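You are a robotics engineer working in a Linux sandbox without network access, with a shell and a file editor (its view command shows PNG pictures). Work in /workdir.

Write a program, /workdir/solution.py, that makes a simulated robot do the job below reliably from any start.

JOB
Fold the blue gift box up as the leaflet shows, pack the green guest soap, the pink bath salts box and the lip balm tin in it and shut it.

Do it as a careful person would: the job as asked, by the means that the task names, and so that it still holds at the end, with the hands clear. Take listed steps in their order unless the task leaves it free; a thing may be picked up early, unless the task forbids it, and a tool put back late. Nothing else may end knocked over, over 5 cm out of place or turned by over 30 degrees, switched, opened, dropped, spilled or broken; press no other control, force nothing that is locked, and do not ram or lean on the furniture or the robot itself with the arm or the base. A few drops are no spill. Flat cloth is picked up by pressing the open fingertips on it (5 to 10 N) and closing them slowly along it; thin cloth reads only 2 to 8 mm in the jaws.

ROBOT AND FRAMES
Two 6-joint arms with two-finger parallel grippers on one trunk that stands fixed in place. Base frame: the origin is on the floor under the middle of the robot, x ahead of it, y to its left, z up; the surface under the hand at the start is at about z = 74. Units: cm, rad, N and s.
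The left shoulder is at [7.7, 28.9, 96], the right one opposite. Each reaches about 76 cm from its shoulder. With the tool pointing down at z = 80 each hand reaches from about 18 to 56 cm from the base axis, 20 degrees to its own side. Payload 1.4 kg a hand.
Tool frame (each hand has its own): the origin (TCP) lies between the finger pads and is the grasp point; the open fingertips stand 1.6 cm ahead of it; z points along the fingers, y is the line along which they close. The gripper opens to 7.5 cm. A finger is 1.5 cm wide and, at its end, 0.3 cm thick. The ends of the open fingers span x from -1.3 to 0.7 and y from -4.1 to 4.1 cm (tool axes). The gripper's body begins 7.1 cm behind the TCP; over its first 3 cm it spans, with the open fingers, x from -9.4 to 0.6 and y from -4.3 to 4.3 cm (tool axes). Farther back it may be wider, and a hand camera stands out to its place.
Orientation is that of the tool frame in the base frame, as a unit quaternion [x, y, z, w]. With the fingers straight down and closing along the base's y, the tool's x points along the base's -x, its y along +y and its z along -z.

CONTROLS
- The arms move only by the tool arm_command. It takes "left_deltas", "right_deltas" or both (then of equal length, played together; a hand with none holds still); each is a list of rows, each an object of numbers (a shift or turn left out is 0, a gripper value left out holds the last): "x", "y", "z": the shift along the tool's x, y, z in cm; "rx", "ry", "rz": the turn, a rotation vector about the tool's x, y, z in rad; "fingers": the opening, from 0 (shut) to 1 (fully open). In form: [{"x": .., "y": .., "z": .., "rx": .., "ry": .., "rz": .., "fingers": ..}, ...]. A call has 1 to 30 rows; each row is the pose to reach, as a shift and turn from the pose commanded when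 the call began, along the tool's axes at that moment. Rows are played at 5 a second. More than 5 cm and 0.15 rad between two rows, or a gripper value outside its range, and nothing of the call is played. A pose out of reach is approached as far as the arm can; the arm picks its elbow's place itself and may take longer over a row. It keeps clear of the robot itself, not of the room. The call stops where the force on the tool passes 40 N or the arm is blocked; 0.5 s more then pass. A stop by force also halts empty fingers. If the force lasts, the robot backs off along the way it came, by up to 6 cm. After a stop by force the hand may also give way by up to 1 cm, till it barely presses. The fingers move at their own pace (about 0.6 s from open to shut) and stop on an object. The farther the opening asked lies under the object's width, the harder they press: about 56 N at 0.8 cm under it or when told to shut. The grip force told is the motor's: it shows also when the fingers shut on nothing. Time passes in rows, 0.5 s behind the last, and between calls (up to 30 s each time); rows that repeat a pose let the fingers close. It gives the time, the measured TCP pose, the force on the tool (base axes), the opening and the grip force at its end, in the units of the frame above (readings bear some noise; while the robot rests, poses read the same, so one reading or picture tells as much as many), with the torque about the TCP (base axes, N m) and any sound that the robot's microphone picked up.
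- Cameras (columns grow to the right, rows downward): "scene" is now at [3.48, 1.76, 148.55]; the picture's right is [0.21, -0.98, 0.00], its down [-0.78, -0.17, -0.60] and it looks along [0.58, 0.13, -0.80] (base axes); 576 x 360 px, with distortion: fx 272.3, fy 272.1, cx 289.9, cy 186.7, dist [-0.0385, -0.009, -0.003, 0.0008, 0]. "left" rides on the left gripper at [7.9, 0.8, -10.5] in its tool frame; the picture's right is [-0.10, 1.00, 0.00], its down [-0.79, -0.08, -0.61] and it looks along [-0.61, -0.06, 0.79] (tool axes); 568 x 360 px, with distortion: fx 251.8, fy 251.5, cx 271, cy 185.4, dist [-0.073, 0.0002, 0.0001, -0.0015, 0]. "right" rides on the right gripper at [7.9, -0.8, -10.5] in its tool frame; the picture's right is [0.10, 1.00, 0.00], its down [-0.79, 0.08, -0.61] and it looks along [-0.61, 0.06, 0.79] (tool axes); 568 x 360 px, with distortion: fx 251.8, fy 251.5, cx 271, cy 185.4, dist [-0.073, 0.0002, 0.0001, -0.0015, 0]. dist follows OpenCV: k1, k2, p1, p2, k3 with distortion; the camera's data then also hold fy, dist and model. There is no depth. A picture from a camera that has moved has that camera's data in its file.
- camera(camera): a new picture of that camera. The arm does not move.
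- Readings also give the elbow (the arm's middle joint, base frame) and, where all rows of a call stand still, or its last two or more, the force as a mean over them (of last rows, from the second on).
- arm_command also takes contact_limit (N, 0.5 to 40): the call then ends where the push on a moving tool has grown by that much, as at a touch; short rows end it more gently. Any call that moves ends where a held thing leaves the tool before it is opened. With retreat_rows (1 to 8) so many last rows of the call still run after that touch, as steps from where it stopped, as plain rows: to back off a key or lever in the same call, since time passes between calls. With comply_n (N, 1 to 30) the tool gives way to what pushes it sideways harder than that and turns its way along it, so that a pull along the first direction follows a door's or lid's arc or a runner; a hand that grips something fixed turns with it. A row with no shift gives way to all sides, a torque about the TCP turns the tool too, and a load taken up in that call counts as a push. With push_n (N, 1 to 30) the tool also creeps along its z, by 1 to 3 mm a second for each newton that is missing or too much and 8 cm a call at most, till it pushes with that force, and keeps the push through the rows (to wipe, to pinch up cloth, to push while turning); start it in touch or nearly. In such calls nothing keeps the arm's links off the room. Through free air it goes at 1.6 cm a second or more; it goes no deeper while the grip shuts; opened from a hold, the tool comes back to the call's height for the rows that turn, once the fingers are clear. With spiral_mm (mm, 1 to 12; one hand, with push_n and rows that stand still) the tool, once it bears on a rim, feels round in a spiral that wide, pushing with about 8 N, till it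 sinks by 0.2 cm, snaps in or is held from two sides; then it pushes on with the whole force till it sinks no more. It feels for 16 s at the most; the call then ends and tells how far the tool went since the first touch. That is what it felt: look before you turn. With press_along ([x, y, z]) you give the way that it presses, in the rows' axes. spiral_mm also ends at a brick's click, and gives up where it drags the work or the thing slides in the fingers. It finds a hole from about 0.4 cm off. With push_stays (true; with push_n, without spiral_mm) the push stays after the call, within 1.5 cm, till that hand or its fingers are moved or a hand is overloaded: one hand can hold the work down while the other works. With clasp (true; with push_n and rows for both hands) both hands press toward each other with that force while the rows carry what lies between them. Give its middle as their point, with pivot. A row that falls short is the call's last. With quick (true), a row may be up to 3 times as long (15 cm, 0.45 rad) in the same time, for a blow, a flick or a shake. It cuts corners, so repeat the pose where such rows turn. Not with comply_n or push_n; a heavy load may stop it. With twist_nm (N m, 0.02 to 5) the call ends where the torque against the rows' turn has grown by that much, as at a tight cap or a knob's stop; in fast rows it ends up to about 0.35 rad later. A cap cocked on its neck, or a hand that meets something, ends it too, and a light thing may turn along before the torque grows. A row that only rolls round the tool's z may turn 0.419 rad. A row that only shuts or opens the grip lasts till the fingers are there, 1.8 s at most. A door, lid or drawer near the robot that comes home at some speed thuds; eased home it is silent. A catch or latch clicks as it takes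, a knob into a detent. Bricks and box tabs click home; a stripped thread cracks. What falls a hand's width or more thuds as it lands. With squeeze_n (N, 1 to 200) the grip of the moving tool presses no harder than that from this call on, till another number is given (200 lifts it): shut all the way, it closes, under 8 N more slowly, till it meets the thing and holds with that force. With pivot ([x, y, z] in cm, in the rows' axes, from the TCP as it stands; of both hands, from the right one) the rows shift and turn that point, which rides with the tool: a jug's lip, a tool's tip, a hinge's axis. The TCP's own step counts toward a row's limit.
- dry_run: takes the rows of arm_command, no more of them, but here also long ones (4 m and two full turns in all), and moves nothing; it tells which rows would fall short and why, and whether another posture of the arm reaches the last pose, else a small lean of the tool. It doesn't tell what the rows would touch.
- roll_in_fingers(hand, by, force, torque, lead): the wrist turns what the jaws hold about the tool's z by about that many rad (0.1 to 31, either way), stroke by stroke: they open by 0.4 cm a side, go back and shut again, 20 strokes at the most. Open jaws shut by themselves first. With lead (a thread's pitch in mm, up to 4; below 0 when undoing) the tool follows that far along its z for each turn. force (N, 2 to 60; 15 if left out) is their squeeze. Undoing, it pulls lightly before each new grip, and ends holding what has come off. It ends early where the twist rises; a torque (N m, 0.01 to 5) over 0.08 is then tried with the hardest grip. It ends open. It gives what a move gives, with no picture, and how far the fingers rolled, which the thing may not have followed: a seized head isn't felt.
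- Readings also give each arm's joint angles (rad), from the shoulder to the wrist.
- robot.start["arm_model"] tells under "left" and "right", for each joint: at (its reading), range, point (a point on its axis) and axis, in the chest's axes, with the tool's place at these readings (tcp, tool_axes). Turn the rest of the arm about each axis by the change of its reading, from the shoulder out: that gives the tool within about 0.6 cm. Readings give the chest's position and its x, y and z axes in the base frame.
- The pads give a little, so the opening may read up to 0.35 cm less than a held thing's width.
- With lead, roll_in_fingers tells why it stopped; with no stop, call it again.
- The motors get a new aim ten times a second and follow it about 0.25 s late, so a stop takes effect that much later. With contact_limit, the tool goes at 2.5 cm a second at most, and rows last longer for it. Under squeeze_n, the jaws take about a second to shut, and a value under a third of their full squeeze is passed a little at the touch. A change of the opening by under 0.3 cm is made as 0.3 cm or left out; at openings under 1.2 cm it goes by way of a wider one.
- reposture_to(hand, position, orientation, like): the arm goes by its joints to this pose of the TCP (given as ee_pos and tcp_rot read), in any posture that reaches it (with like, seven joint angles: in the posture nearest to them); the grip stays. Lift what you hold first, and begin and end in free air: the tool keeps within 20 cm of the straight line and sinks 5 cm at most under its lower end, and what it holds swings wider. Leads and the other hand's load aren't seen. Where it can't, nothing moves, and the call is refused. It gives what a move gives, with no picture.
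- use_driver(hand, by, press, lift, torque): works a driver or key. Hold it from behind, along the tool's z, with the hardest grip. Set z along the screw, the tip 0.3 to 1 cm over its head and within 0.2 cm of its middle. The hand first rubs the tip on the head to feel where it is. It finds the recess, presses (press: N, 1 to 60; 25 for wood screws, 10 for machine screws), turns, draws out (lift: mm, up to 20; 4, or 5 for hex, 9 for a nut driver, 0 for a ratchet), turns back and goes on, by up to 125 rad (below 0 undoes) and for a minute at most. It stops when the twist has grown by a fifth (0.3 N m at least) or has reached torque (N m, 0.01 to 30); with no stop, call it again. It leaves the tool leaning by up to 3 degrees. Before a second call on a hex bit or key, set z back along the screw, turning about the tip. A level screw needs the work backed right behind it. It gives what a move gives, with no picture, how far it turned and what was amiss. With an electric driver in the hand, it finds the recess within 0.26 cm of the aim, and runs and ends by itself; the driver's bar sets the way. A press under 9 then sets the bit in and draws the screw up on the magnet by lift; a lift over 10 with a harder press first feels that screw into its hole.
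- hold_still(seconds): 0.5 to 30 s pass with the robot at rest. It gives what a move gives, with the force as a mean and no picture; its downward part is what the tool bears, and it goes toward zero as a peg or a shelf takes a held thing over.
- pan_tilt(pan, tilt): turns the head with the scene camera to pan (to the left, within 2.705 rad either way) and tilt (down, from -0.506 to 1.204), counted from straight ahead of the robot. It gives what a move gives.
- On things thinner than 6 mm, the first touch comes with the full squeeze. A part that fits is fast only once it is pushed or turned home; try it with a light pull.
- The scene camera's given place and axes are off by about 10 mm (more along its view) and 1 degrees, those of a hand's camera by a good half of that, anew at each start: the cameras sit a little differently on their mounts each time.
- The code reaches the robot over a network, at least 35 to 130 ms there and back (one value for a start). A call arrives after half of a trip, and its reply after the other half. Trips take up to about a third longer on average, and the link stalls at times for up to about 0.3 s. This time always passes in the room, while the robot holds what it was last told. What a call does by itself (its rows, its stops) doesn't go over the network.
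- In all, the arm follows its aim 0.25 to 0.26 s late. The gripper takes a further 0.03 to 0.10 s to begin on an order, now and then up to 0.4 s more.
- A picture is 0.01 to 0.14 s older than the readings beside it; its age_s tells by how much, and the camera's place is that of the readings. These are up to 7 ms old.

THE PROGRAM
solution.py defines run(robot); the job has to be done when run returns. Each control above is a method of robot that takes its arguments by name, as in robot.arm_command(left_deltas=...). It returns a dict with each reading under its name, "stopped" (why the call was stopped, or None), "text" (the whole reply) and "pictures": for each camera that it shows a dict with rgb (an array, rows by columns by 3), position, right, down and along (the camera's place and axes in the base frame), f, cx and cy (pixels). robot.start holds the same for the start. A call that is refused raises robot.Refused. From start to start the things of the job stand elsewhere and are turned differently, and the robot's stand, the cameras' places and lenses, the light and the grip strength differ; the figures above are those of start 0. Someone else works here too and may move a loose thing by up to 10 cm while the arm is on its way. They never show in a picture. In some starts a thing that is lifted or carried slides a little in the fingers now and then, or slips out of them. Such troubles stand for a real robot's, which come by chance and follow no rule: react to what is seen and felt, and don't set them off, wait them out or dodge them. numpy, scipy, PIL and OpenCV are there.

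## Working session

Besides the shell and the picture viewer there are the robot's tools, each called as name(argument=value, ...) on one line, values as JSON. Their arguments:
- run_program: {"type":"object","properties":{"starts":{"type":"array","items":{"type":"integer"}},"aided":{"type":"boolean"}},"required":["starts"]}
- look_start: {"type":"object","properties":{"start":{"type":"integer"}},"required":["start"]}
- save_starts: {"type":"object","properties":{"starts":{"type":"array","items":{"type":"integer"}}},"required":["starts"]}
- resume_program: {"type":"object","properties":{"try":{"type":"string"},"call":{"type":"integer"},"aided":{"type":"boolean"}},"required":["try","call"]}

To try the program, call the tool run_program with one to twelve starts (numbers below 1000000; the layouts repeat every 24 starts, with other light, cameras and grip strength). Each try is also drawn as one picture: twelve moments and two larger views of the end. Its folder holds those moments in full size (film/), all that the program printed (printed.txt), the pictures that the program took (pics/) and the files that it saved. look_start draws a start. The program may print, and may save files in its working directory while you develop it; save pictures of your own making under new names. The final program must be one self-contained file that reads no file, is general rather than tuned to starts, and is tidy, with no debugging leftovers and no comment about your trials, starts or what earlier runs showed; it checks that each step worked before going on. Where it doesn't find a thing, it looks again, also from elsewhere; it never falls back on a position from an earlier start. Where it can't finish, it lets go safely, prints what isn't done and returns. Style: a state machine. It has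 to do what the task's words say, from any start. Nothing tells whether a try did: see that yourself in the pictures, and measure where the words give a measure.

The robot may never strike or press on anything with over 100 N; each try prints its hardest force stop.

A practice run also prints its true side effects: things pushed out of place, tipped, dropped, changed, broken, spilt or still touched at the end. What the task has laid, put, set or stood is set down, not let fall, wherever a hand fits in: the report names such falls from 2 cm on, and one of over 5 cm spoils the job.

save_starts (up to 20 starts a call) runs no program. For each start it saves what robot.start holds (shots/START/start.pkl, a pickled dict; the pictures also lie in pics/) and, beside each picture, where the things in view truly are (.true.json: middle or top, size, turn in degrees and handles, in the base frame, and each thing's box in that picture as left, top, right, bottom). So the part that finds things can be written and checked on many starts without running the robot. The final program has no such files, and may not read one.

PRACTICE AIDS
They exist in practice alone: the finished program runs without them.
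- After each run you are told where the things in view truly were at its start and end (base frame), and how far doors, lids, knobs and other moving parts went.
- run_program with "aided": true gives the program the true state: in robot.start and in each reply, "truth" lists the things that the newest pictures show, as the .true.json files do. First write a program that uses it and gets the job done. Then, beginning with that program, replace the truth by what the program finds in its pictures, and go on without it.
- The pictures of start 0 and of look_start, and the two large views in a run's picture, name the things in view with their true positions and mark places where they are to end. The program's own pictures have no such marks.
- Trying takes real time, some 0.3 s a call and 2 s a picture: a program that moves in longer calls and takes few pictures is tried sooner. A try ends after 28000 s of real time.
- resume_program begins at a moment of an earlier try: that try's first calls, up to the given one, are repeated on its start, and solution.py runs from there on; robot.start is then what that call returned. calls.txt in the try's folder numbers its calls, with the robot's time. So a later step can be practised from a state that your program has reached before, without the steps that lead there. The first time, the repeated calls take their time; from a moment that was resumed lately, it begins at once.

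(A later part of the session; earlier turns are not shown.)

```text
truly, parts that move: blue gift box left front ear turns from 90 (shut) to 0 (open) degrees: -0 at the start, -24.5 to 139.9 on the way, 89.5 at the end; blue gift box front wall turns from 90 (shut) to 0 (open) degrees: 0 at the start, 0 to 145.2 on the way, 89.2 at the end; blue gift box left outer wall turns from 90 (shut) to 0 (open) degrees: -0 at the start, -0 to 90.4 on the way, 89.6 at the end; blue gift box left wall top turns from 90 (shut) to 0 (open) degrees: -0 at the start, -0 to 157.1 on the way, 83.6 at the end; blue gift box left inner wall turns from 90 (shut) to 0 (open) degrees: 0 at the start, 0 to 108 on the way, 95.7 at the end; blue gift box right front ear turns from 90 (shut) to 0 (open) degrees: -0 at the start, -24.5 to 140.4 on the way, 89.5 at the end; blue gift box left back ear turns from 90 (shut) to 0 (open) degrees: 0 at the start, -0.1 to 160.2 on the way, 89.5 at the end; blue gift box back wall turns from 90 (shut) to 0 (open) degrees: -0 at the start, -0.5 to 92.3 on the way, 91.2 at the end
The box is folded, packed and shut.

start 245: the program ran to its end; ended at 964 s after 518 calls; force stops 0; side effects: none; picture: runs/101_start245/film.png
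truly, at the start (base frame, cm): blue gift box middle [45.1, 19.6, 74.1], turned -75.0 degrees; green guest soap middle [52.9, -21.3, 75.4], turned -88.0 degrees; blue gift box inside top [45.5, 19.7, 74.3], turned -75.0 degrees; pink bath salts box middle [45.1, -21.6, 75.4], turned -88.0 degrees; lip balm tin middle [37.3, -21.9, 75.3], turned -88.0 degrees; blue gift box front wall middle [36.4, 17.3, 74.1], turned to 0.0 degrees (shut 90.0, open 0.0); blue gift box right front ear middle [39.5, 5.6, 74.1], turned to -0.0 degrees (shut 90.0, open 0.0); blue gift box left front ear middle [33.4, 29.1, 74.1], turned to -0.0 degrees (shut 90.0, open 0.0); wooden gift tray middle [45.1, -21.6, 74.5], turned -88.0 degrees; blue gift box right outer wall middle [48.4, 7.0, 74.1], turned to -0.0 degrees (shut 90.0, open 0.0); blue gift box right wall top middle [49.3, 3.7, 74.1], turned to 0.0 degrees (shut 90.0, open 0.0); blue gift box left outer wall middle [41.8, 32.2, 74.1], turned to -0.0 degrees (shut 90.0, open 0.0); blue gift box right inner wall middle [50.1, 0.3, 74.1], turned to 0.0 degrees (shut 90.0, open 0.0); blue gift box left wall top middle [40.9, 35.6, 74.1], turned to 0.0 degrees (shut 90.0, open 0.0); blue gift box back wall middle [53.9, 21.9, 74.1], turned to -0.0 degrees (shut 90.0, open 0.0); blue gift box right back ear middle [56.8, 10.1, 74.1], turned to 0.0 degrees (shut 90.0, open 0.0)
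truly, at the end (base frame, cm): blue gift box middle [39.3, 10.3, 74.1], turned -88.0 degrees; green guest soap middle [39.9, 15.8, 75.3], turned -178.0 degrees; blue gift box left wall top middle [39.0, 19.8, 80.5], turned to 81.9 degrees (shut 90.0, open 0.0); blue gift box left front ear middle [35.7, 19.7, 77.2], turned to 89.5 degrees (shut 90.0, open 0.0); blue gift box left outer wall middle [39.0, 20.2, 77.3], turned to 89.6 degrees (shut 90.0, open 0.0); blue gift box left inner wall middle [39.0, 19.4, 77.4], turned to 97.4 degrees (shut 90.0, open 0.0); blue gift box left lid wing middle [39.1, 19.0, 77.9], turned to 90.0 degrees (shut 90.0, open 0.0); blue gift box left back ear middle [42.2, 19.9, 77.1], turned to 89.6 degrees (shut 90.0, open 0.0); wooden gift tray middle [45.1, -21.6, 74.5], turned -88.0 degrees; blue gift box front wall middle [33.4, 10.1, 77.3], turned to 89.2 degrees (shut 90.0, open 0.0); blue gift box tuck flap middle [33.7, 10.1, 77.2], turned to 88.5 degrees (shut 90.0, open 0.0); blue gift box lid middle [39.3, 10.3, 80.2], turned to 91.1 degrees (shut 90.0, open 0.0); blue gift box back wall middle [45.2, 10.5, 77.3], turned to 91.2 degrees (shut 90.0, open 0.0); blue gift box right wall top middle [39.6, 0.8, 80.5], turned to 82.7 degrees (shut 90.0, open 0.0); blue gift box right front ear middle [36.3, 0.7, 77.2], turned to 89.5 degrees (shut 90.0, open 0.0); blue gift box right outer wall middle [39.6, 0.5, 77.3], turned to 89.6 degrees (shut 90.0, open 0.0)
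truly, parts that move: blue gift box front wall turns from 90 (shut) to 0 (open) degrees: 0 at the start, 0 to 145.9 on the way, 89.2 at the end; blue gift box right front ear turns from 90 (shut) to 0 (open) degrees: -0 at the start, -26.6 to 141.1 on the way, 89.5 at the end; blue gift box left front ear turns from 90 (shut) to 0 (open) degrees: -0 at the start, -26.6 to 139.5 on the way, 89.5 at the end; blue gift box right outer wall turns from 90 (shut) to 0 (open) degrees: -0 at the start, -0.1 to 90.6 on the way, 89.6 at the end; blue gift box right wall top turns from 90 (shut) to 0 (open) degrees: 0 at the start, -0.4 to 157 on the way, 82.7 at the end; blue gift box left outer wall turns from 90 (shut) to 0 (open) degrees: -0 at the start, -0.1 to 90.4 on the way, 89.6 at the end; blue gift box right inner wall turns from 90 (shut) to 0 (open) degrees: 0 at the start, -0.1 to 108.6 on the way, 96.6 at the end; blue gift box left wall top turns from 90 (shut) to 0 (open) degrees: 0 at the start, 0 to 156.9 on the way, 81.9 at the end
The box is folded, packed and shut.

start 246: the program ran to its end; ended at 998 s after 518 calls; force stops 0; side effects: none; picture: runs/101_start246/film.png
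truly, at the start (base frame, cm): blue gift box middle [46.0, 7.2, 74.1], turned -99.0 degrees; green guest soap middle [59.0, -20.7, 75.4], turned -19.0 degrees; blue gift box inside top [46.4, 7.1, 74.3], turned -99.0 degrees; pink bath salts box middle [56.5, -28.1, 75.4], turned -19.0 degrees; lip balm tin middle [54.0, -35.5, 75.3], turned -19.0 degrees; blue gift box right inner wall middle [42.9, -12.5, 74.1], turned to 0.0 degrees (shut 90.0, open 0.0); blue gift box right wall top middle [43.4, -9.1, 74.1], turned to 0.0 degrees (shut 90.0, open 0.0); blue gift box right front ear middle [35.3, -3.4, 74.1], turned to -0.0 degrees (shut 90.0, open 0.0); blue gift box front wall middle [37.1, 8.6, 74.1], turned to 0.0 degrees (shut 90.0, open 0.0); blue gift box right outer wall middle [44.0, -5.7, 74.1], turned to -0.0 degrees (shut 90.0, open 0.0); blue gift box right back ear middle [52.9, -6.2, 74.1], turned to 0.0 degrees (shut 90.0, open 0.0); wooden gift tray middle [56.5, -28.1, 74.5], turned -19.0 degrees; blue gift box left front ear middle [39.0, 20.5, 74.1], turned to -0.0 degrees (shut 90.0, open 0.0); blue gift box left outer wall middle [48.0, 20.0, 74.1], turned to -0.0 degrees (shut 90.0, open 0.0); blue gift box back wall middle [54.9, 5.8, 74.1], turned to -0.0 degrees (shut 90.0, open 0.0); blue gift box right lid wing middle [62.1, -6.5, 74.1], turned to 0.0 degrees (shut 90.0, open 0.0)
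truly, at the end (base frame, cm): blue gift box middle [38.2, 9.9, 74.1], turned -87.0 degrees; blue gift box left wall top middle [37.7, 19.4, 80.5], turned to 84.4 degrees (shut 90.0, open 0.0); blue gift box left front ear middle [34.3, 19.2, 77.2], turned to 89.5 degrees (shut 90.0, open 0.0); blue gift box left outer wall middle [37.6, 19.7, 77.3], turned to 89.6 degrees (shut 90.0, open 0.0); blue gift box left inner wall middle [37.7, 19.0, 77.4], turned to 94.9 degrees (shut 90.0, open 0.0); blue gift box left lid wing middle [37.8, 18.6, 77.9], turned to 89.9 degrees (shut 90.0, open 0.0); blue gift box left back ear middle [40.9, 19.6, 77.1], turned to 89.5 degrees (shut 90.0, open 0.0); blue gift box front wall middle [32.2, 9.6, 77.3], turned to 89.2 degrees (shut 90.0, open 0.0); blue gift box lid middle [38.2, 9.9, 80.2], turned to 91.1 degrees (shut 90.0, open 0.0); blue gift box tuck flap middle [32.5, 9.6, 77.2], turned to 88.5 degrees (shut 90.0, open 0.0); wooden gift tray middle [56.5, -28.1, 74.5], turned -19.0 degrees; blue gift box right wall top middle [38.7, 0.4, 80.5], turned to 85.3 degrees (shut 90.0, open 0.0); blue gift box back wall middle [44.0, 10.2, 77.3], turned to 91.2 degrees (shut 90.0, open 0.0); blue gift box right outer wall middle [38.7, 0.1, 77.3], turned to 89.6 degrees (shut 90.0, open 0.0); blue gift box right inner wall middle [38.7, 0.8, 77.4], turned to 94.0 degrees (shut 90.0, open 0.0); blue gift box right lid wing middle [38.7, 1.2, 77.9], turned to 90.1 degrees (shut 90.0, open 0.0)
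truly, parts that move: blue gift box right inner wall turns from 90 (shut) to 0 (open) degrees: 0 at the start, -0.1 to 107.5 on the way, 94 at the end; blue gift box right wall top turns from 90 (shut) to 0 (open) degrees: 0 at the start, 0 to 157.1 on the way, 85.3 at the end; blue gift box right front ear turns from 90 (shut) to 0 (open) degrees: -0 at the start, -29.7 to 140.5 on the way, 89.5 at the end; blue gift box front wall turns from 90 (shut) to 0 (open) degrees: 0 at the start, 0 to 147.4 on the way, 89.2 at the end; blue gift box right outer wall turns from 90 (shut) to 0 (open) degrees: -0 at the start, -0.1 to 90.6 on the way, 89.6 at the end; blue gift box right back ear turns from 90 (shut) to 0 (open) degrees: 0 at the start, 0 to 161 on the way, 89.5 at the end; blue gift box left front ear turns from 90 (shut) to 0 (open) degrees: -0 at the start, -29.7 to 140.2 on the way, 89.5 at the end; blue gift box left outer wall turns from 90 (shut) to 0 (open) degrees: -0 at the start, -0.1 to 90.4 on the way, 89.6 at the end
The box is folded, packed and shut.

start 249: the program ran to its end; ended at 936 s after 509 calls; force stops 1, the hardest at 40 N; side effects: none; picture: runs/101_start249/film.png
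truly, at the start (base frame, cm): blue gift box middle [39.8, 12.2, 74.1], turned -88.0 degrees; green guest soap middle [39.4, -25.8, 75.4], turned 126.0 degrees; blue gift box inside top [40.2, 12.2, 74.3], turned -88.0 degrees; pink bath salts box middle [45.7, -21.2, 75.4], turned 126.0 degrees; lip balm tin middle [51.9, -16.6, 75.3], turned 126.0 degrees; blue gift box front wall middle [30.8, 11.8, 74.1], turned to 0.0 degrees (shut 90.0, open 0.0); blue gift box right front ear middle [31.4, -0.3, 74.1], turned to -0.0 degrees (shut 90.0, open 0.0); blue gift box left front ear middle [30.4, 23.9, 74.1], turned to -0.0 degrees (shut 90.0, open 0.0); blue gift box right outer wall middle [40.3, -0.8, 74.1], turned to -0.0 degrees (shut 90.0, open 0.0); blue gift box left outer wall middle [39.2, 25.2, 74.1], turned to -0.0 degrees (shut 90.0, open 0.0); blue gift box back wall middle [48.8, 12.6, 74.1], turned to -0.0 degrees (shut 90.0, open 0.0); blue gift box right wall top middle [40.5, -4.3, 74.1], turned to 0.0 degrees (shut 90.0, open 0.0); blue gift box left wall top middle [39.1, 28.7, 74.1], turned to 0.0 degrees (shut 90.0, open 0.0); blue gift box right inner wall middle [40.6, -7.7, 74.1], turned to 0.0 degrees (shut 90.0, open 0.0); blue gift box right back ear middle [49.2, 0.5, 74.1], turned to 0.0 degrees (shut 90.0, open 0.0); wooden gift tray middle [45.7, -21.2, 74.5], turned 126.0 degrees
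truly, at the end (base frame, cm): blue gift box middle [37.7, 9.4, 74.1], turned -89.0 degrees; blue gift box left wall top middle [37.6, 18.9, 80.5], turned to 86.0 degrees (shut 90.0, open 0.0); blue gift box left front ear middle [34.2, 18.9, 77.2], turned to 89.5 degrees (shut 90.0, open 0.0); blue gift box left outer wall middle [37.6, 19.3, 77.3], turned to 89.6 degrees (shut 90.0, open 0.0); blue gift box left lid wing middle [37.6, 18.2, 77.9], turned to 89.1 degrees (shut 90.0, open 0.0); blue gift box left inner wall middle [37.6, 18.6, 77.4], turned to 93.3 degrees (shut 90.0, open 0.0); blue gift box left back ear middle [40.8, 19.0, 77.1], turned to 89.5 degrees (shut 90.0, open 0.0); wooden gift tray middle [45.7, -21.2, 74.5], turned 126.0 degrees; blue gift box front wall middle [31.7, 9.4, 77.3], turned to 89.2 degrees (shut 90.0, open 0.0); blue gift box tuck flap middle [32.0, 9.4, 77.2], turned to 88.4 degrees (shut 90.0, open 0.0); blue gift box lid middle [37.7, 9.4, 80.2], turned to 91.1 degrees (shut 90.0, open 0.0); blue gift box right wall top middle [37.7, -0.1, 80.5], turned to 86.1 degrees (shut 90.0, open 0.0); blue gift box right front ear middle [34.4, -0.1, 77.2], turned to 89.5 degrees (shut 90.0, open 0.0); blue gift box back wall middle [43.5, 9.5, 77.3], turned to 91.2 degrees (shut 90.0, open 0.0); blue gift box right outer wall middle [37.8, -0.4, 77.3], turned to 89.6 degrees (shut 90.0, open 0.0); blue gift box right inner wall middle [37.7, 0.3, 77.4], turned to 93.2 degrees (shut 90.0, open 0.0)
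truly, parts that move: blue gift box front wall turns from 90 (shut) to 0 (open) degrees: 0 at the start, 0 to 145.6 on the way, 89.2 at the end; blue gift box right front ear turns from 90 (shut) to 0 (open) degrees: -0 at the start, -25.6 to 139.9 on the way, 89.5 at the end; blue gift box left front ear turns from 90 (shut) to 0 (open) degrees: -0 at the start, -25.6 to 140.9 on the way, 89.5 at the end; blue gift box right outer wall turns from 90 (shut) to 0 (open) degrees: -0 at the start, -0 to 90.6 on the way, 89.6 at the end; blue gift box left outer wall turns from 90 (shut) to 0 (open) degrees: -0 at the start, -0.1 to 90.4 on the way, 89.6 at the end; blue gift box back wall turns from 90 (shut) to 0 (open) degrees: -0 at the start, -0.2 to 92.3 on the way, 91.2 at the end; blue gift box right wall top turns from 90 (shut) to 0 (open) degrees: 0 at the start, -0.1 to 156.4 on the way, 86.1 at the end; blue gift box left wall top turns from 90 (shut) to 0 (open) degrees: 0 at the start, 0 to 156.9 on the way, 86 at the end
The box is folded, packed and shut.

start 253: the program ran to its end; ended at 948 s after 506 calls; force stops 0; side effects: none; picture: runs/101_start253/film.png
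truly, at the start (base frame, cm): blue gift box middle [39.7, 14.2, 74.1], turned -85.0 degrees; green guest soap middle [52.8, -35.3, 75.4], turned 173.0 degrees; blue gift box inside top [40.1, 14.3, 74.3], turned -85.0 degrees; pink bath salts box middle [53.7, -27.6, 75.4], turned 173.0 degrees; lip balm tin middle [54.6, -19.8, 75.3], turned 173.0 degrees; blue gift box right front ear middle [31.8, 1.4, 74.1], turned to -0.0 degrees (shut 90.0, open 0.0); blue gift box front wall middle [30.7, 13.5, 74.1], turned to 0.0 degrees (shut 90.0, open 0.0); blue gift box right outer wall middle [40.7, 1.3, 74.1], turned to -0.0 degrees (shut 90.0, open 0.0); blue gift box right wall top middle [41.0, -2.2, 74.1], turned to 0.0 degrees (shut 90.0, open 0.0); blue gift box right inner wall middle [41.3, -5.6, 74.1], turned to 0.0 degrees (shut 90.0, open 0.0); blue gift box left front ear middle [29.8, 25.6, 74.1], turned to -0.0 degrees (shut 90.0, open 0.0); blue gift box right back ear middle [49.6, 2.9, 74.1], turned to 0.0 degrees (shut 90.0, open 0.0); blue gift box back wall middle [48.7, 15.0, 74.1], turned to -0.0 degrees (shut 90.0, open 0.0); blue gift box left outer wall middle [38.6, 27.2, 74.1], turned to -0.0 degrees (shut 90.0, open 0.0); blue gift box left wall top middle [38.4, 30.7, 74.1], turned to 0.0 degrees (shut 90.0, open 0.0); blue gift box left back ear middle [47.6, 27.0, 74.1], turned to 0.0 degrees (shut 90.0, open 0.0)
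truly, at the end (base frame, cm): blue gift box middle [38.2, 9.6, 74.1], turned -88.0 degrees; blue gift box left wall top middle [37.9, 19.1, 80.5], turned to 84.4 degrees (shut 90.0, open 0.0); blue gift box left front ear middle [34.6, 19.0, 77.2], turned to 89.5 degrees (shut 90.0, open 0.0); blue gift box left outer wall middle [37.9, 19.4, 77.3], turned to 89.6 degrees (shut 90.0, open 0.0); blue gift box left inner wall middle [37.9, 18.7, 77.4], turned to 94.9 degrees (shut 90.0, open 0.0); blue gift box left lid wing middle [38.0, 18.3, 77.9], turned to 90.0 degrees (shut 90.0, open 0.0); blue gift box left back ear middle [41.1, 19.2, 77.1], turned to 89.5 degrees (shut 90.0, open 0.0); blue gift box front wall middle [32.3, 9.4, 77.3], turned to 89.2 degrees (shut 90.0, open 0.0); blue gift box lid middle [38.2, 9.6, 80.2], turned to 91.1 degrees (shut 90.0, open 0.0); blue gift box tuck flap middle [32.6, 9.4, 77.2], turned to 88.5 degrees (shut 90.0, open 0.0); wooden gift tray middle [53.7, -27.6, 74.5], turned 173.0 degrees; blue gift box right wall top middle [38.5, 0.0, 80.5], turned to 83.4 degrees (shut 90.0, open 0.0); blue gift box back wall middle [44.0, 9.8, 77.3], turned to 91.2 degrees (shut 90.0, open 0.0); blue gift box right outer wall middle [38.5, -0.3, 77.3], turned to 89.6 degrees (shut 90.0, open 0.0); blue gift box right inner wall middle [38.5, 0.4, 77.4], turned to 95.9 degrees (shut 90.0, open 0.0); blue gift box right lid wing middle [38.5, 0.8, 77.9], turned to 89.5 degrees (shut 90.0, open 0.0)
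truly, parts that move: blue gift box right front ear turns from 90 (shut) to 0 (open) degrees: -0 at the start, -25.5 to 140.3 on the way, 89.5 at the end; blue gift box front wall turns from 90 (shut) to 0 (open) degrees: 0 at the start, 0 to 145.5 on the way, 89.2 at the end; blue gift box right outer wall turns from 90 (shut) to 0 (open) degrees: -0 at the start, -0 to 90.6 on the way, 89.6 at the end; blue gift box right wall top turns from 90 (shut) to 0 (open) degrees: 0 at the start, 0 to 156.9 on the way, 83.4 at the end; blue gift box right inner wall turns from 90 (shut) to 0 (open) degrees: 0 at the start, 0 to 108.1 on the way, 95.9 at the end; blue gift box left front ear turns from 90 (shut) to 0 (open) degrees: -0 at the start, -25.5 to 140.3 on the way, 89.5 at the end; blue gift box right back ear turns from 90 (shut) to 0 (open) degrees: 0 at the start, 0 to 160.9 on the way, 89.5 at the end; blue gift box back wall turns from 90 (shut) to 0 (open) degrees: -0 at the start, -0.6 to 92.3 on the way, 91.2 at the end
The box is folded, packed and shut.

start 255: the program ran to its end; ended at 1129 s after 585 calls; force stops 0; side effects: none; picture: runs/101_start255/film.png
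truly, at the start (base frame, cm): blue gift box middle [52.9, 13.4, 74.1], turned 108.0 degrees; green guest soap middle [48.5, -14.8, 75.4], turned 4.0 degrees; blue gift box inside top [52.5, 13.3, 74.3], turned 108.0 degrees; pink bath salts box middle [49.0, -22.6, 75.4], turned 4.0 degrees; lip balm tin middle [49.6, -30.4, 75.3], turned 4.0 degrees; blue gift box tuck flap middle [27.7, 5.1, 74.1], turned to -0.0 degrees (shut 90.0, open 0.0); blue gift box left lid wing middle [39.3, -2.7, 74.1], turned to 0.0 degrees (shut 90.0, open 0.0); blue gift box lid middle [35.8, 7.8, 74.1], turned to -0.0 degrees (shut 90.0, open 0.0); blue gift box right lid wing middle [32.3, 18.2, 74.1], turned to 0.0 degrees (shut 90.0, open 0.0); wooden gift tray middle [49.0, -22.6, 74.5], turned 4.0 degrees; blue gift box left back ear middle [48.2, -0.9, 74.1], turned to 0.0 degrees (shut 90.0, open 0.0); blue gift box back wall middle [44.3, 10.6, 74.1], turned to -0.0 degrees (shut 90.0, open 0.0); blue gift box right back ear middle [40.6, 22.1, 74.1], turned to 0.0 degrees (shut 90.0, open 0.0); blue gift box left wall top middle [58.1, -2.2, 74.1], turned to 0.0 degrees (shut 90.0, open 0.0); blue gift box left inner wall middle [59.1, -5.5, 74.1], turned to 0.0 degrees (shut 90.0, open 0.0); blue gift box left outer wall middle [57.0, 1.1, 74.1], turned to -0.0 degrees (shut 90.0, open 0.0)
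truly, at the end (base frame, cm): blue gift box middle [39.1, 9.4, 74.1], turned -89.0 degrees; blue gift box left wall top middle [39.0, 18.9, 80.5], turned to 83.3 degrees (shut 90.0, open 0.0); blue gift box left front ear middle [35.6, 18.8, 77.2], turned to 89.5 degrees (shut 90.0, open 0.0); blue gift box left outer wall middle [39.0, 19.2, 77.3], turned to 89.6 degrees (shut 90.0, open 0.0); blue gift box left inner wall middle [39.0, 18.5, 77.4], turned to 96.0 degrees (shut 90.0, open 0.0); blue gift box left lid wing middle [39.0, 18.0, 77.9], turned to 90.6 degrees (shut 90.0, open 0.0); blue gift box left back ear middle [42.2, 18.9, 77.1], turned to 89.5 degrees (shut 90.0, open 0.0); blue gift box front wall middle [33.1, 9.3, 77.3], turned to 89.2 degrees (shut 90.0, open 0.0); blue gift box tuck flap middle [33.4, 9.3, 77.2], turned to 88.5 degrees (shut 90.0, open 0.0); wooden gift tray middle [49.0, -22.6, 74.5], turned 4.0 degrees; blue gift box lid middle [39.1, 9.4, 80.2], turned to 91.1 degrees (shut 90.0, open 0.0); blue gift box back wall middle [44.9, 9.5, 77.3], turned to 91.2 degrees (shut 90.0, open 0.0); blue gift box right wall top middle [39.2, -0.1, 80.5], turned to 83.8 degrees (shut 90.0, open 0.0); blue gift box right front ear middle [35.9, -0.2, 77.2], turned to 89.5 degrees (shut 90.0, open 0.0); blue gift box right outer wall middle [39.2, -0.5, 77.3], turned to 89.6 degrees (shut 90.0, open 0.0); blue gift box right inner wall middle [39.2, 0.2, 77.4], turned to 95.5 degrees (shut 90.0, open 0.0)
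truly, parts that move: blue gift box tuck flap turns from 90 (shut) to 0 (open) degrees: -0 at the start, -0.7 to 129.9 on the way, 88.5 at the end; blue gift box left lid wing turns from 90 (shut) to 0 (open) degrees: 0 at the start, -0.2 to 172 on the way, 90.6 at the end; blue gift box lid turns from 90 (shut) to 0 (open) degrees: -0 at the start, -23.4 to 91.1 on the way, 91.1 at the end; blue gift box right lid wing turns from 90 (shut) to 0 (open) degrees: 0 at the start, -2.9 to 172 on the way, 90.2 at the end; blue gift box left back ear turns from 90 (shut) to 0 (open) degrees: 0 at the start, -0.1 to 158.4 on the way, 89.5 at the end; blue gift box back wall turns from 90 (shut) to 0 (open) degrees: -0 at the start, -0.2 to 92.3 on the way, 91.2 at the end; blue gift box right back ear turns from 90 (shut) to 0 (open) degrees: 0 at the start, 0 to 160.9 on the way, 89.5 at the end; blue gift box left wall top turns from 90 (shut) to 0 (open) degrees: 0 at the start, 0 to 157.6 on the way, 83.3 at the end
The box is folded, packed and shut.

start 257: the program ran to its end; ended at 1095 s after 577 calls; force stops 0; side effects: none; picture: runs/101_start257/film.png
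truly, at the start (base frame, cm): blue gift box middle [48.8, 25.1, 74.1], turned -100.0 degrees; green guest soap middle [72.2, -23.3, 75.4], turned -111.0 degrees; blue gift box inside top [49.2, 25.1, 74.3], turned -100.0 degrees; pink bath salts box middle [64.9, -20.4, 75.4], turned -111.0 degrees; lip balm tin middle [57.6, -17.6, 75.3], turned -111.0 degrees; blue gift box right front ear middle [38.0, 14.7, 74.1], turned to -0.0 degrees (shut 90.0, open 0.0); blue gift box front wall middle [39.9, 26.7, 74.1], turned to 0.0 degrees (shut 90.0, open 0.0); blue gift box right outer wall middle [46.6, 12.3, 74.1], turned to -0.0 degrees (shut 90.0, open 0.0); blue gift box right wall top middle [46.0, 8.9, 74.1], turned to 0.0 degrees (shut 90.0, open 0.0); blue gift box right inner wall middle [45.4, 5.5, 74.1], turned to 0.0 degrees (shut 90.0, open 0.0); blue gift box left front ear middle [42.1, 38.6, 74.1], turned to -0.0 degrees (shut 90.0, open 0.0); blue gift box right back ear middle [55.6, 11.7, 74.1], turned to 0.0 degrees (shut 90.0, open 0.0); blue gift box back wall middle [57.8, 23.6, 74.1], turned to -0.0 degrees (shut 90.0, open 0.0); blue gift box left outer wall middle [51.0, 37.9, 74.1], turned to -0.0 degrees (shut 90.0, open 0.0); blue gift box left wall top middle [51.6, 41.4, 74.1], turned to 0.0 degrees (shut 90.0, open 0.0); blue gift box left back ear middle [59.7, 35.6, 74.1], turned to 0.0 degrees (shut 90.0, open 0.0)
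truly, at the end (base frame, cm): blue gift box middle [40.4, 10.1, 74.1], turned -86.0 degrees; green guest soap middle [41.9, 4.9, 75.3], turned -176.0 degrees; pink bath salts box middle [41.1, 15.7, 75.3], turned -176.0 degrees; blue gift box left wall top middle [39.7, 19.6, 80.5], turned to 83.2 degrees (shut 90.0, open 0.0); blue gift box left front ear middle [36.4, 19.4, 77.2], turned to 89.5 degrees (shut 90.0, open 0.0); blue gift box left outer wall middle [39.7, 20.0, 77.3], turned to 89.6 degrees (shut 90.0, open 0.0); blue gift box left inner wall middle [39.7, 19.2, 77.4], turned to 96.1 degrees (shut 90.0, open 0.0); blue gift box left lid wing middle [39.8, 18.8, 77.9], turned to 90.3 degrees (shut 90.0, open 0.0); blue gift box left back ear middle [42.9, 19.8, 77.1], turned to 89.5 degrees (shut 90.0, open 0.0); blue gift box front wall middle [34.4, 9.7, 77.3], turned to 89.2 degrees (shut 90.0, open 0.0); blue gift box tuck flap middle [34.7, 9.7, 77.2], turned to 88.5 degrees (shut 90.0, open 0.0); blue gift box lid middle [40.4, 10.1, 80.2], turned to 91.1 degrees (shut 90.0, open 0.0); blue gift box back wall middle [46.2, 10.5, 77.3], turned to 91.2 degrees (shut 90.0, open 0.0); blue gift box right wall top middle [41.0, 0.6, 80.5], turned to 83.3 degrees (shut 90.0, open 0.0); blue gift box right outer wall middle [41.1, 0.3, 77.3], turned to 89.6 degrees (shut 90.0, open 0.0); blue gift box right inner wall middle [41.0, 1.0, 77.4], turned to 96.0 degrees (shut 90.0, open 0.0)
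truly, parts that move: blue gift box right front ear turns from 90 (shut) to 0 (open) degrees: -0 at the start, -22.4 to 140.8 on the way, 89.5 at the end; blue gift box front wall turns from 90 (shut) to 0 (open) degrees: 0 at the start, 0 to 144.4 on the way, 89.2 at the end; blue gift box right outer wall turns from 90 (shut) to 0 (open) degrees: -0 at the start, -0.1 to 90.7 on the way, 89.6 at the end; blue gift box right wall top turns from 90 (shut) to 0 (open) degrees: 0 at the start, -0.4 to 157.2 on the way, 83.3 at the end; blue gift box right inner wall turns from 90 (shut) to 0 (open) degrees: 0 at the start, 0 to 110.1 on the way, 96 at the end; blue gift box left front ear turns from 90 (shut) to 0 (open) degrees: -0 at the start, -22.4 to 139.9 on the way, 89.5 at the end; blue gift box right back ear turns from 90 (shut) to 0 (open) degrees: 0 at the start, 0 to 163.4 on the way, 89.5 at the end; blue gift box back wall turns from 90 (shut) to 0 (open) degrees: -0 at the start, -0.1 to 92.3 on the way, 91.2 at the end
pick a gift: the fingers do not hold the tin
The box is folded, packed and shut.

start 259: the program ran to its end; ended at 1001 s after 530 calls; force stops 0; side effects: none; picture: runs/101_start259/film.png
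truly, at the start (base frame, cm): blue gift box middle [49.3, 20.6, 74.1], turned -91.0 degrees; green guest soap middle [61.4, -6.7, 75.4], turned -2.0 degrees; blue gift box inside top [49.7, 20.6, 74.3], turned -91.0 degrees; pink bath salts box middle [61.2, -14.5, 75.4], turned -2.0 degrees; lip balm tin middle [60.9, -22.3, 75.3], turned -2.0 degrees; blue gift box front wall middle [40.3, 20.8, 74.1], turned to 0.0 degrees (shut 90.0, open 0.0); blue gift box right front ear middle [40.2, 8.7, 74.1], turned to -0.0 degrees (shut 90.0, open 0.0); blue gift box left front ear middle [40.7, 32.9, 74.1], turned to -0.0 degrees (shut 90.0, open 0.0); blue gift box right outer wall middle [49.1, 7.6, 74.1], turned to -0.0 degrees (shut 90.0, open 0.0); blue gift box left outer wall middle [49.6, 33.6, 74.1], turned to -0.0 degrees (shut 90.0, open 0.0); blue gift box right inner wall middle [48.9, 0.7, 74.1], turned to 0.0 degrees (shut 90.0, open 0.0); blue gift box right wall top middle [49.0, 4.1, 74.1], turned to 0.0 degrees (shut 90.0, open 0.0); blue gift box left wall top middle [49.7, 37.1, 74.1], turned to 0.0 degrees (shut 90.0, open 0.0); blue gift box back wall middle [58.4, 20.4, 74.1], turned to -0.0 degrees (shut 90.0, open 0.0); blue gift box left inner wall middle [49.8, 40.5, 74.1], turned to 0.0 degrees (shut 90.0, open 0.0); blue gift box right back ear middle [58.0, 8.3, 74.1], turned to 0.0 degrees (shut 90.0, open 0.0)
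truly, at the end (base frame, cm): blue gift box middle [41.2, 11.0, 74.1], turned -87.0 degrees; green guest soap middle [41.5, 16.5, 75.3], turned 2.0 degrees; blue gift box left wall top middle [40.7, 20.5, 80.5], turned to 81.8 degrees (shut 90.0, open 0.0); blue gift box left front ear middle [37.4, 20.3, 77.2], turned to 89.5 degrees (shut 90.0, open 0.0); blue gift box left outer wall middle [40.7, 20.8, 77.3], turned to 89.6 degrees (shut 90.0, open 0.0); blue gift box left inner wall middle [40.7, 20.1, 77.4], turned to 97.5 degrees (shut 90.0, open 0.0); blue gift box left lid wing middle [40.8, 19.6, 77.9], turned to 90.2 degrees (shut 90.0, open 0.0); blue gift box left back ear middle [43.9, 20.6, 77.1], turned to 89.5 degrees (shut 90.0, open 0.0); blue gift box front wall middle [35.3, 10.6, 77.3], turned to 89.2 degrees (shut 90.0, open 0.0); blue gift box tuck flap middle [35.6, 10.6, 77.2], turned to 88.5 degrees (shut 90.0, open 0.0); blue gift box lid middle [41.2, 11.0, 80.2], turned to 91.1 degrees (shut 90.0, open 0.0); blue gift box back wall middle [47.0, 11.3, 77.3], turned to 91.2 degrees (shut 90.0, open 0.0); blue gift box right wall top middle [41.8, 1.5, 80.5], turned to 83.5 degrees (shut 90.0, open 0.0); blue gift box right front ear middle [38.5, 1.3, 77.2], turned to 89.5 degrees (shut 90.0, open 0.0); blue gift box right outer wall middle [41.8, 1.1, 77.3], turned to 89.6 degrees (shut 90.0, open 0.0); blue gift box right inner wall middle [41.7, 1.8, 77.4], turned to 95.8 degrees (shut 90.0, open 0.0)
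truly, parts that move: blue gift box front wall turns from 90 (shut) to 0 (open) degrees: 0 at the start, 0 to 144.8 on the way, 89.2 at the end; blue gift box right front ear turns from 90 (shut) to 0 (open) degrees: -0 at the start, -23.4 to 140.9 on the way, 89.5 at the end; blue gift box left front ear turns from 90 (shut) to 0 (open) degrees: -0 at the start, -23.4 to 139.9 on the way, 89.5 at the end; blue gift box right outer wall turns from 90 (shut) to 0 (open) degrees: -0 at the start, -0.1 to 90.6 on the way, 89.6 at the end; blue gift box left outer wall turns from 90 (shut) to 0 (open) degrees: -0 at the start, -0 to 90.4 on the way, 89.6 at the end; blue gift box right inner wall turns from 90 (shut) to 0 (open) degrees: 0 at the start, 0 to 107.6 on the way, 95.8 at the end; blue gift box right wall top turns from 90 (shut) to 0 (open) degrees: 0 at the start, -0.3 to 156.8 on the way, 83.5 at the end; blue gift box left wall top turns from 90 (shut) to 0 (open) degrees: 0 at the start, 0 to 156.9 on the way, 81.8 at the end
stopped in row 9 (right hand): the arm was blocked (hand on something outside); the commanded pose is now the measured one
stopped in row 9 (right hand): the arm was blocked (hand on something outside); the commanded pose is now the measured one
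The box is folded, packed and shut.

start 261: the program ran to its end; ended at 1001 s after 521 calls; force stops 0; side effects: none; picture: runs/101_start261/film.png
truly, at the start (base frame, cm): blue gift box middle [38.9, -0.8, 74.1], turned -86.0 degrees; green guest soap middle [48.5, -37.6, 75.4], turned 159.0 degrees; blue gift box inside top [39.3, -0.8, 74.3], turned -86.0 degrees; pink bath salts box middle [51.3, -30.3, 75.4], turned 159.0 degrees; lip balm tin middle [54.2, -23.0, 75.3], turned 159.0 degrees; blue gift box front wall middle [29.9, -1.5, 74.1], turned to 0.0 degrees (shut 90.0, open 0.0); blue gift box left front ear middle [29.2, 10.6, 74.1], turned to -0.0 degrees (shut 90.0, open 0.0); blue gift box right front ear middle [30.8, -13.5, 74.1], turned to -0.0 degrees (shut 90.0, open 0.0); blue gift box left outer wall middle [38.0, 12.1, 74.1], turned to -0.0 degrees (shut 90.0, open 0.0); blue gift box right outer wall middle [39.8, -13.8, 74.1], turned to -0.0 degrees (shut 90.0, open 0.0); blue gift box left wall top middle [37.8, 15.6, 74.1], turned to 0.0 degrees (shut 90.0, open 0.0); blue gift box back wall middle [48.0, -0.2, 74.1], turned to -0.0 degrees (shut 90.0, open 0.0); blue gift box right inner wall middle [40.3, -20.7, 74.1], turned to 0.0 degrees (shut 90.0, open 0.0); blue gift box right wall top middle [40.0, -17.3, 74.1], turned to 0.0 degrees (shut 90.0, open 0.0); blue gift box left inner wall middle [37.6, 19.0, 74.1], turned to 0.0 degrees (shut 90.0, open 0.0); blue gift box left back ear middle [47.0, 11.8, 74.1], turned to 0.0 degrees (shut 90.0, open 0.0)
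truly, at the end (base frame, cm): blue gift box middle [38.5, 9.7, 74.1], turned -88.0 degrees; blue gift box left wall top middle [38.2, 19.2, 80.5], turned to 83.8 degrees (shut 90.0, open 0.0); blue gift box left front ear middle [34.9, 19.1, 77.2], turned to 89.5 degrees (shut 90.0, open 0.0); blue gift box left outer wall middle [38.2, 19.6, 77.3], turned to 89.6 degrees (shut 90.0, open 0.0); blue gift box left inner wall middle [38.2, 18.8, 77.4], turned to 95.5 degrees (shut 90.0, open 0.0); blue gift box left lid wing middle [38.3, 18.4, 77.9], turned to 89.9 degrees (shut 90.0, open 0.0); blue gift box left back ear middle [41.4, 19.3, 77.1], turned to 89.5 degrees (shut 90.0, open 0.0); wooden gift tray middle [51.3, -30.3, 74.5], turned 159.0 degrees; blue gift box front wall middle [32.6, 9.5, 77.3], turned to 89.2 degrees (shut 90.0, open 0.0); blue gift box lid middle [38.6, 9.7, 80.2], turned to 91.1 degrees (shut 90.0, open 0.0); blue gift box tuck flap middle [32.9, 9.5, 77.2], turned to 88.5 degrees (shut 90.0, open 0.0); blue gift box back wall middle [44.4, 9.9, 77.3], turned to 91.2 degrees (shut 90.0, open 0.0); blue gift box right wall top middle [38.9, 0.2, 80.5], turned to 84.3 degrees (shut 90.0, open 0.0); blue gift box right front ear middle [35.6, 0.1, 77.2], turned to 89.5 degrees (shut 90.0, open 0.0); blue gift box right outer wall middle [38.9, -0.1, 77.3], turned to 89.6 degrees (shut 90.0, open 0.0); blue gift box right inner wall middle [38.9, 0.6, 77.4], turned to 95.0 degrees (shut 90.0, open 0.0)
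truly, parts that move: blue gift box front wall turns from 90 (shut) to 0 (open) degrees: 0 at the start, 0 to 145.2 on the way, 89.2 at the end; blue gift box left front ear turns from 90 (shut) to 0 (open) degrees: -0 at the start, -24.6 to 139.2 on the way, 89.5 at the end; blue gift box right front ear turns from 90 (shut) to 0 (open) degrees: -0 at the start, -24.6 to 140.3 on the way, 89.5 at the end; blue gift box left outer wall turns from 90 (shut) to 0 (open) degrees: -0 at the start, -0.1 to 90.4 on the way, 89.6 at the end; blue gift box right outer wall turns from 90 (shut) to 0 (open) degrees: -0 at the start, -0.1 to 90.6 on the way, 89.6 at the end; blue gift box left wall top turns from 90 (shut) to 0 (open) degrees: 0 at the start, -0.2 to 157.4 on the way, 83.8 at the end; blue gift box back wall turns from 90 (shut) to 0 (open) degrees: -0 at the start, -0.7 to 92.3 on the way, 91.2 at the end; blue gift box right inner wall turns from 90 (shut) to 0 (open) degrees: 0 at the start, 0 to 107.5 on the way, 95 at the end
The box is folded, packed and shut.

start 263: the program ran to its end; ended at 947 s after 510 calls; force stops 1, the hardest at 40 N; side effects: none; picture: runs/101_start263/film.png
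truly, at the start (base frame, cm): blue gift box middle [44.5, 14.3, 74.1], turned -94.0 degrees; green guest soap middle [49.6, -20.5, 75.4], turned 75.0 degrees; blue gift box inside top [44.9, 14.3, 74.3], turned -94.0 degrees; pink bath salts box middle [57.1, -22.5, 75.4], turned 75.0 degrees; lip balm tin middle [64.6, -24.5, 75.3], turned 75.0 degrees; blue gift box right front ear middle [34.8, 2.9, 74.1], turned to -0.0 degrees (shut 90.0, open 0.0); blue gift box front wall middle [35.5, 15.0, 74.1], turned to 0.0 degrees (shut 90.0, open 0.0); blue gift box right outer wall middle [43.6, 1.4, 74.1], turned to -0.0 degrees (shut 90.0, open 0.0); blue gift box right wall top middle [43.3, -2.1, 74.1], turned to 0.0 degrees (shut 90.0, open 0.0); blue gift box right inner wall middle [43.1, -5.5, 74.1], turned to 0.0 degrees (shut 90.0, open 0.0); blue gift box left front ear middle [36.5, 27.1, 74.1], turned to -0.0 degrees (shut 90.0, open 0.0); blue gift box right back ear middle [52.5, 1.6, 74.1], turned to 0.0 degrees (shut 90.0, open 0.0); blue gift box back wall middle [53.6, 13.7, 74.1], turned to -0.0 degrees (shut 90.0, open 0.0); blue gift box left outer wall middle [45.4, 27.3, 74.1], turned to -0.0 degrees (shut 90.0, open 0.0); blue gift box left wall top middle [45.7, 30.8, 74.1], turned to 0.0 degrees (shut 90.0, open 0.0); blue gift box left back ear middle [54.3, 25.8, 74.1], turned to 0.0 degrees (shut 90.0, open 0.0)
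truly, at the end (base frame, cm): blue gift box middle [38.5, 10.1, 74.1], turned -86.0 degrees; blue gift box left wall top middle [37.8, 19.6, 80.5], turned to 82.1 degrees (shut 90.0, open 0.0); blue gift box left front ear middle [34.5, 19.4, 77.2], turned to 89.5 degrees (shut 90.0, open 0.0); blue gift box left outer wall middle [37.8, 20.0, 77.3], turned to 89.6 degrees (shut 90.0, open 0.0); blue gift box left inner wall middle [37.8, 19.3, 77.4], turned to 97.2 degrees (shut 90.0, open 0.0); blue gift box left lid wing middle [37.9, 18.8, 77.9], turned to 89.7 degrees (shut 90.0, open 0.0); blue gift box left back ear middle [41.0, 19.9, 77.1], turned to 89.5 degrees (shut 90.0, open 0.0); blue gift box lid middle [38.5, 10.1, 80.2], turned to 91.1 degrees (shut 90.0, open 0.0); blue gift box front wall middle [32.6, 9.7, 77.3], turned to 89.2 degrees (shut 90.0, open 0.0); blue gift box tuck flap middle [32.9, 9.7, 77.2], turned to 88.5 degrees (shut 90.0, open 0.0); blue gift box right wall top middle [39.2, 0.6, 80.5], turned to 83.4 degrees (shut 90.0, open 0.0); blue gift box back wall middle [44.3, 10.6, 77.3], turned to 91.2 degrees (shut 90.0, open 0.0); wooden gift tray middle [57.1, -22.5, 74.5], turned 75.0 degrees; blue gift box right outer wall middle [39.2, 0.3, 77.3], turned to 89.6 degrees (shut 90.0, open 0.0); blue gift box right inner wall middle [39.1, 1.0, 77.4], turned to 95.9 degrees (shut 90.0, open 0.0); blue gift box right lid wing middle [39.2, 1.5, 77.9], turned to 89.9 degrees (shut 90.0, open 0.0)
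truly, parts that move: blue gift box right front ear turns from 90 (shut) to 0 (open) degrees: -0 at the start, -24.2 to 140.6 on the way, 89.5 at the end; blue gift box front wall turns from 90 (shut) to 0 (open) degrees: 0 at the start, 0 to 145.1 on the way, 89.2 at the end; blue gift box right outer wall turns from 90 (shut) to 0 (open) degrees: -0 at the start, -0.1 to 90.6 on the way, 89.6 at the end; blue gift box right wall top turns from 90 (shut) to 0 (open) degrees: 0 at the start, 0 to 156.8 on the way, 83.4 at the end; blue gift box right inner wall turns from 90 (shut) to 0 (open) degrees: 0 at the start, 0 to 108.1 on the way, 95.9 at the end; blue gift box left front ear turns from 90 (shut) to 0 (open) degrees: -0 at the start, -24.2 to 139.6 on the way, 89.5 at the end; blue gift box right back ear turns from 90 (shut) to 0 (open) degrees: 0 at the start, 0 to 163.1 on the way, 89.5 at the end; blue gift box back wall turns from 90 (shut) to 0 (open) degrees: -0 at the start, -0.2 to 92.3 on the way, 91.2 at the end
The box is folded, packed and shut.
```

```bash
cd /workdir && python3 - <<'E'
import glob
from PIL import Image, ImageDraw
ds=sorted(glob.glob('runs/101_start*'))
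W=Image.new('RGB',(4*480,6*250))
for i,d in enumerate(ds):
    fs=sorted(glob.glob(d+'/pics/*_scene.png'))
    for j,f in enumerate((fs[-3],fs[-1])):
        im=Image.open(f).convert('RGB').crop((170,95,500,267)).resize((480,250),Image.LANCZOS)
        ImageDraw.Draw(im).text((5,5),d[-3:]+(' packed' if j==0 else ' end'),fill=(255,0,0))
        W.paste(im,(((i%2)*2+j)*480,(i//2)*250))
W.save('/tmp/a.png')
E
cmp solution.py runs/101_start263/solution.py && echo same
```

```text
same
```

View /tmp/a.png

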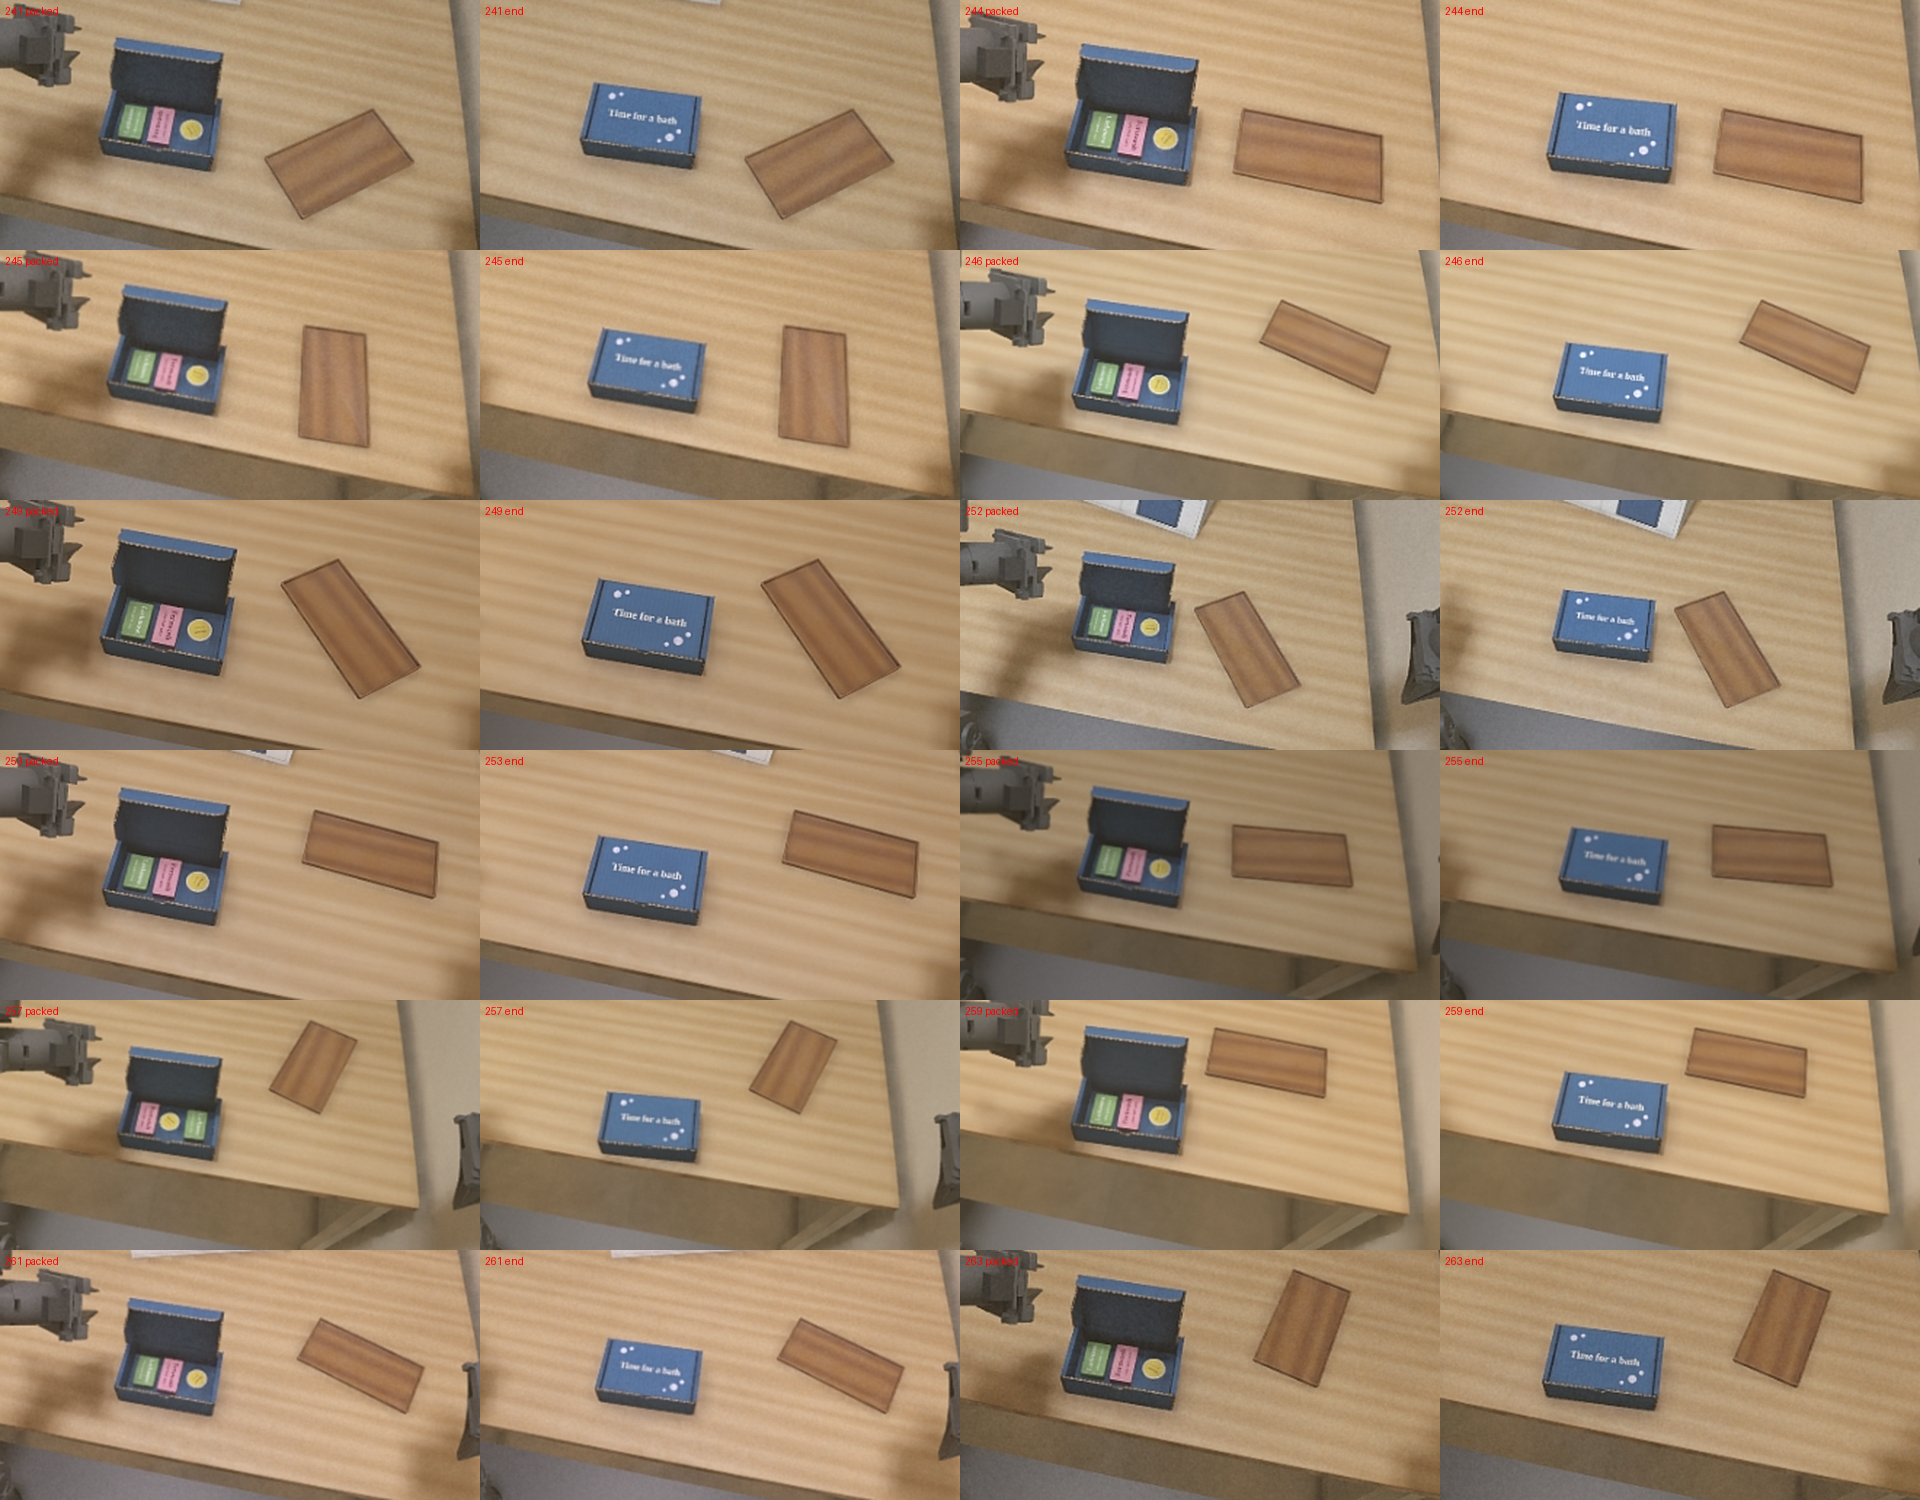

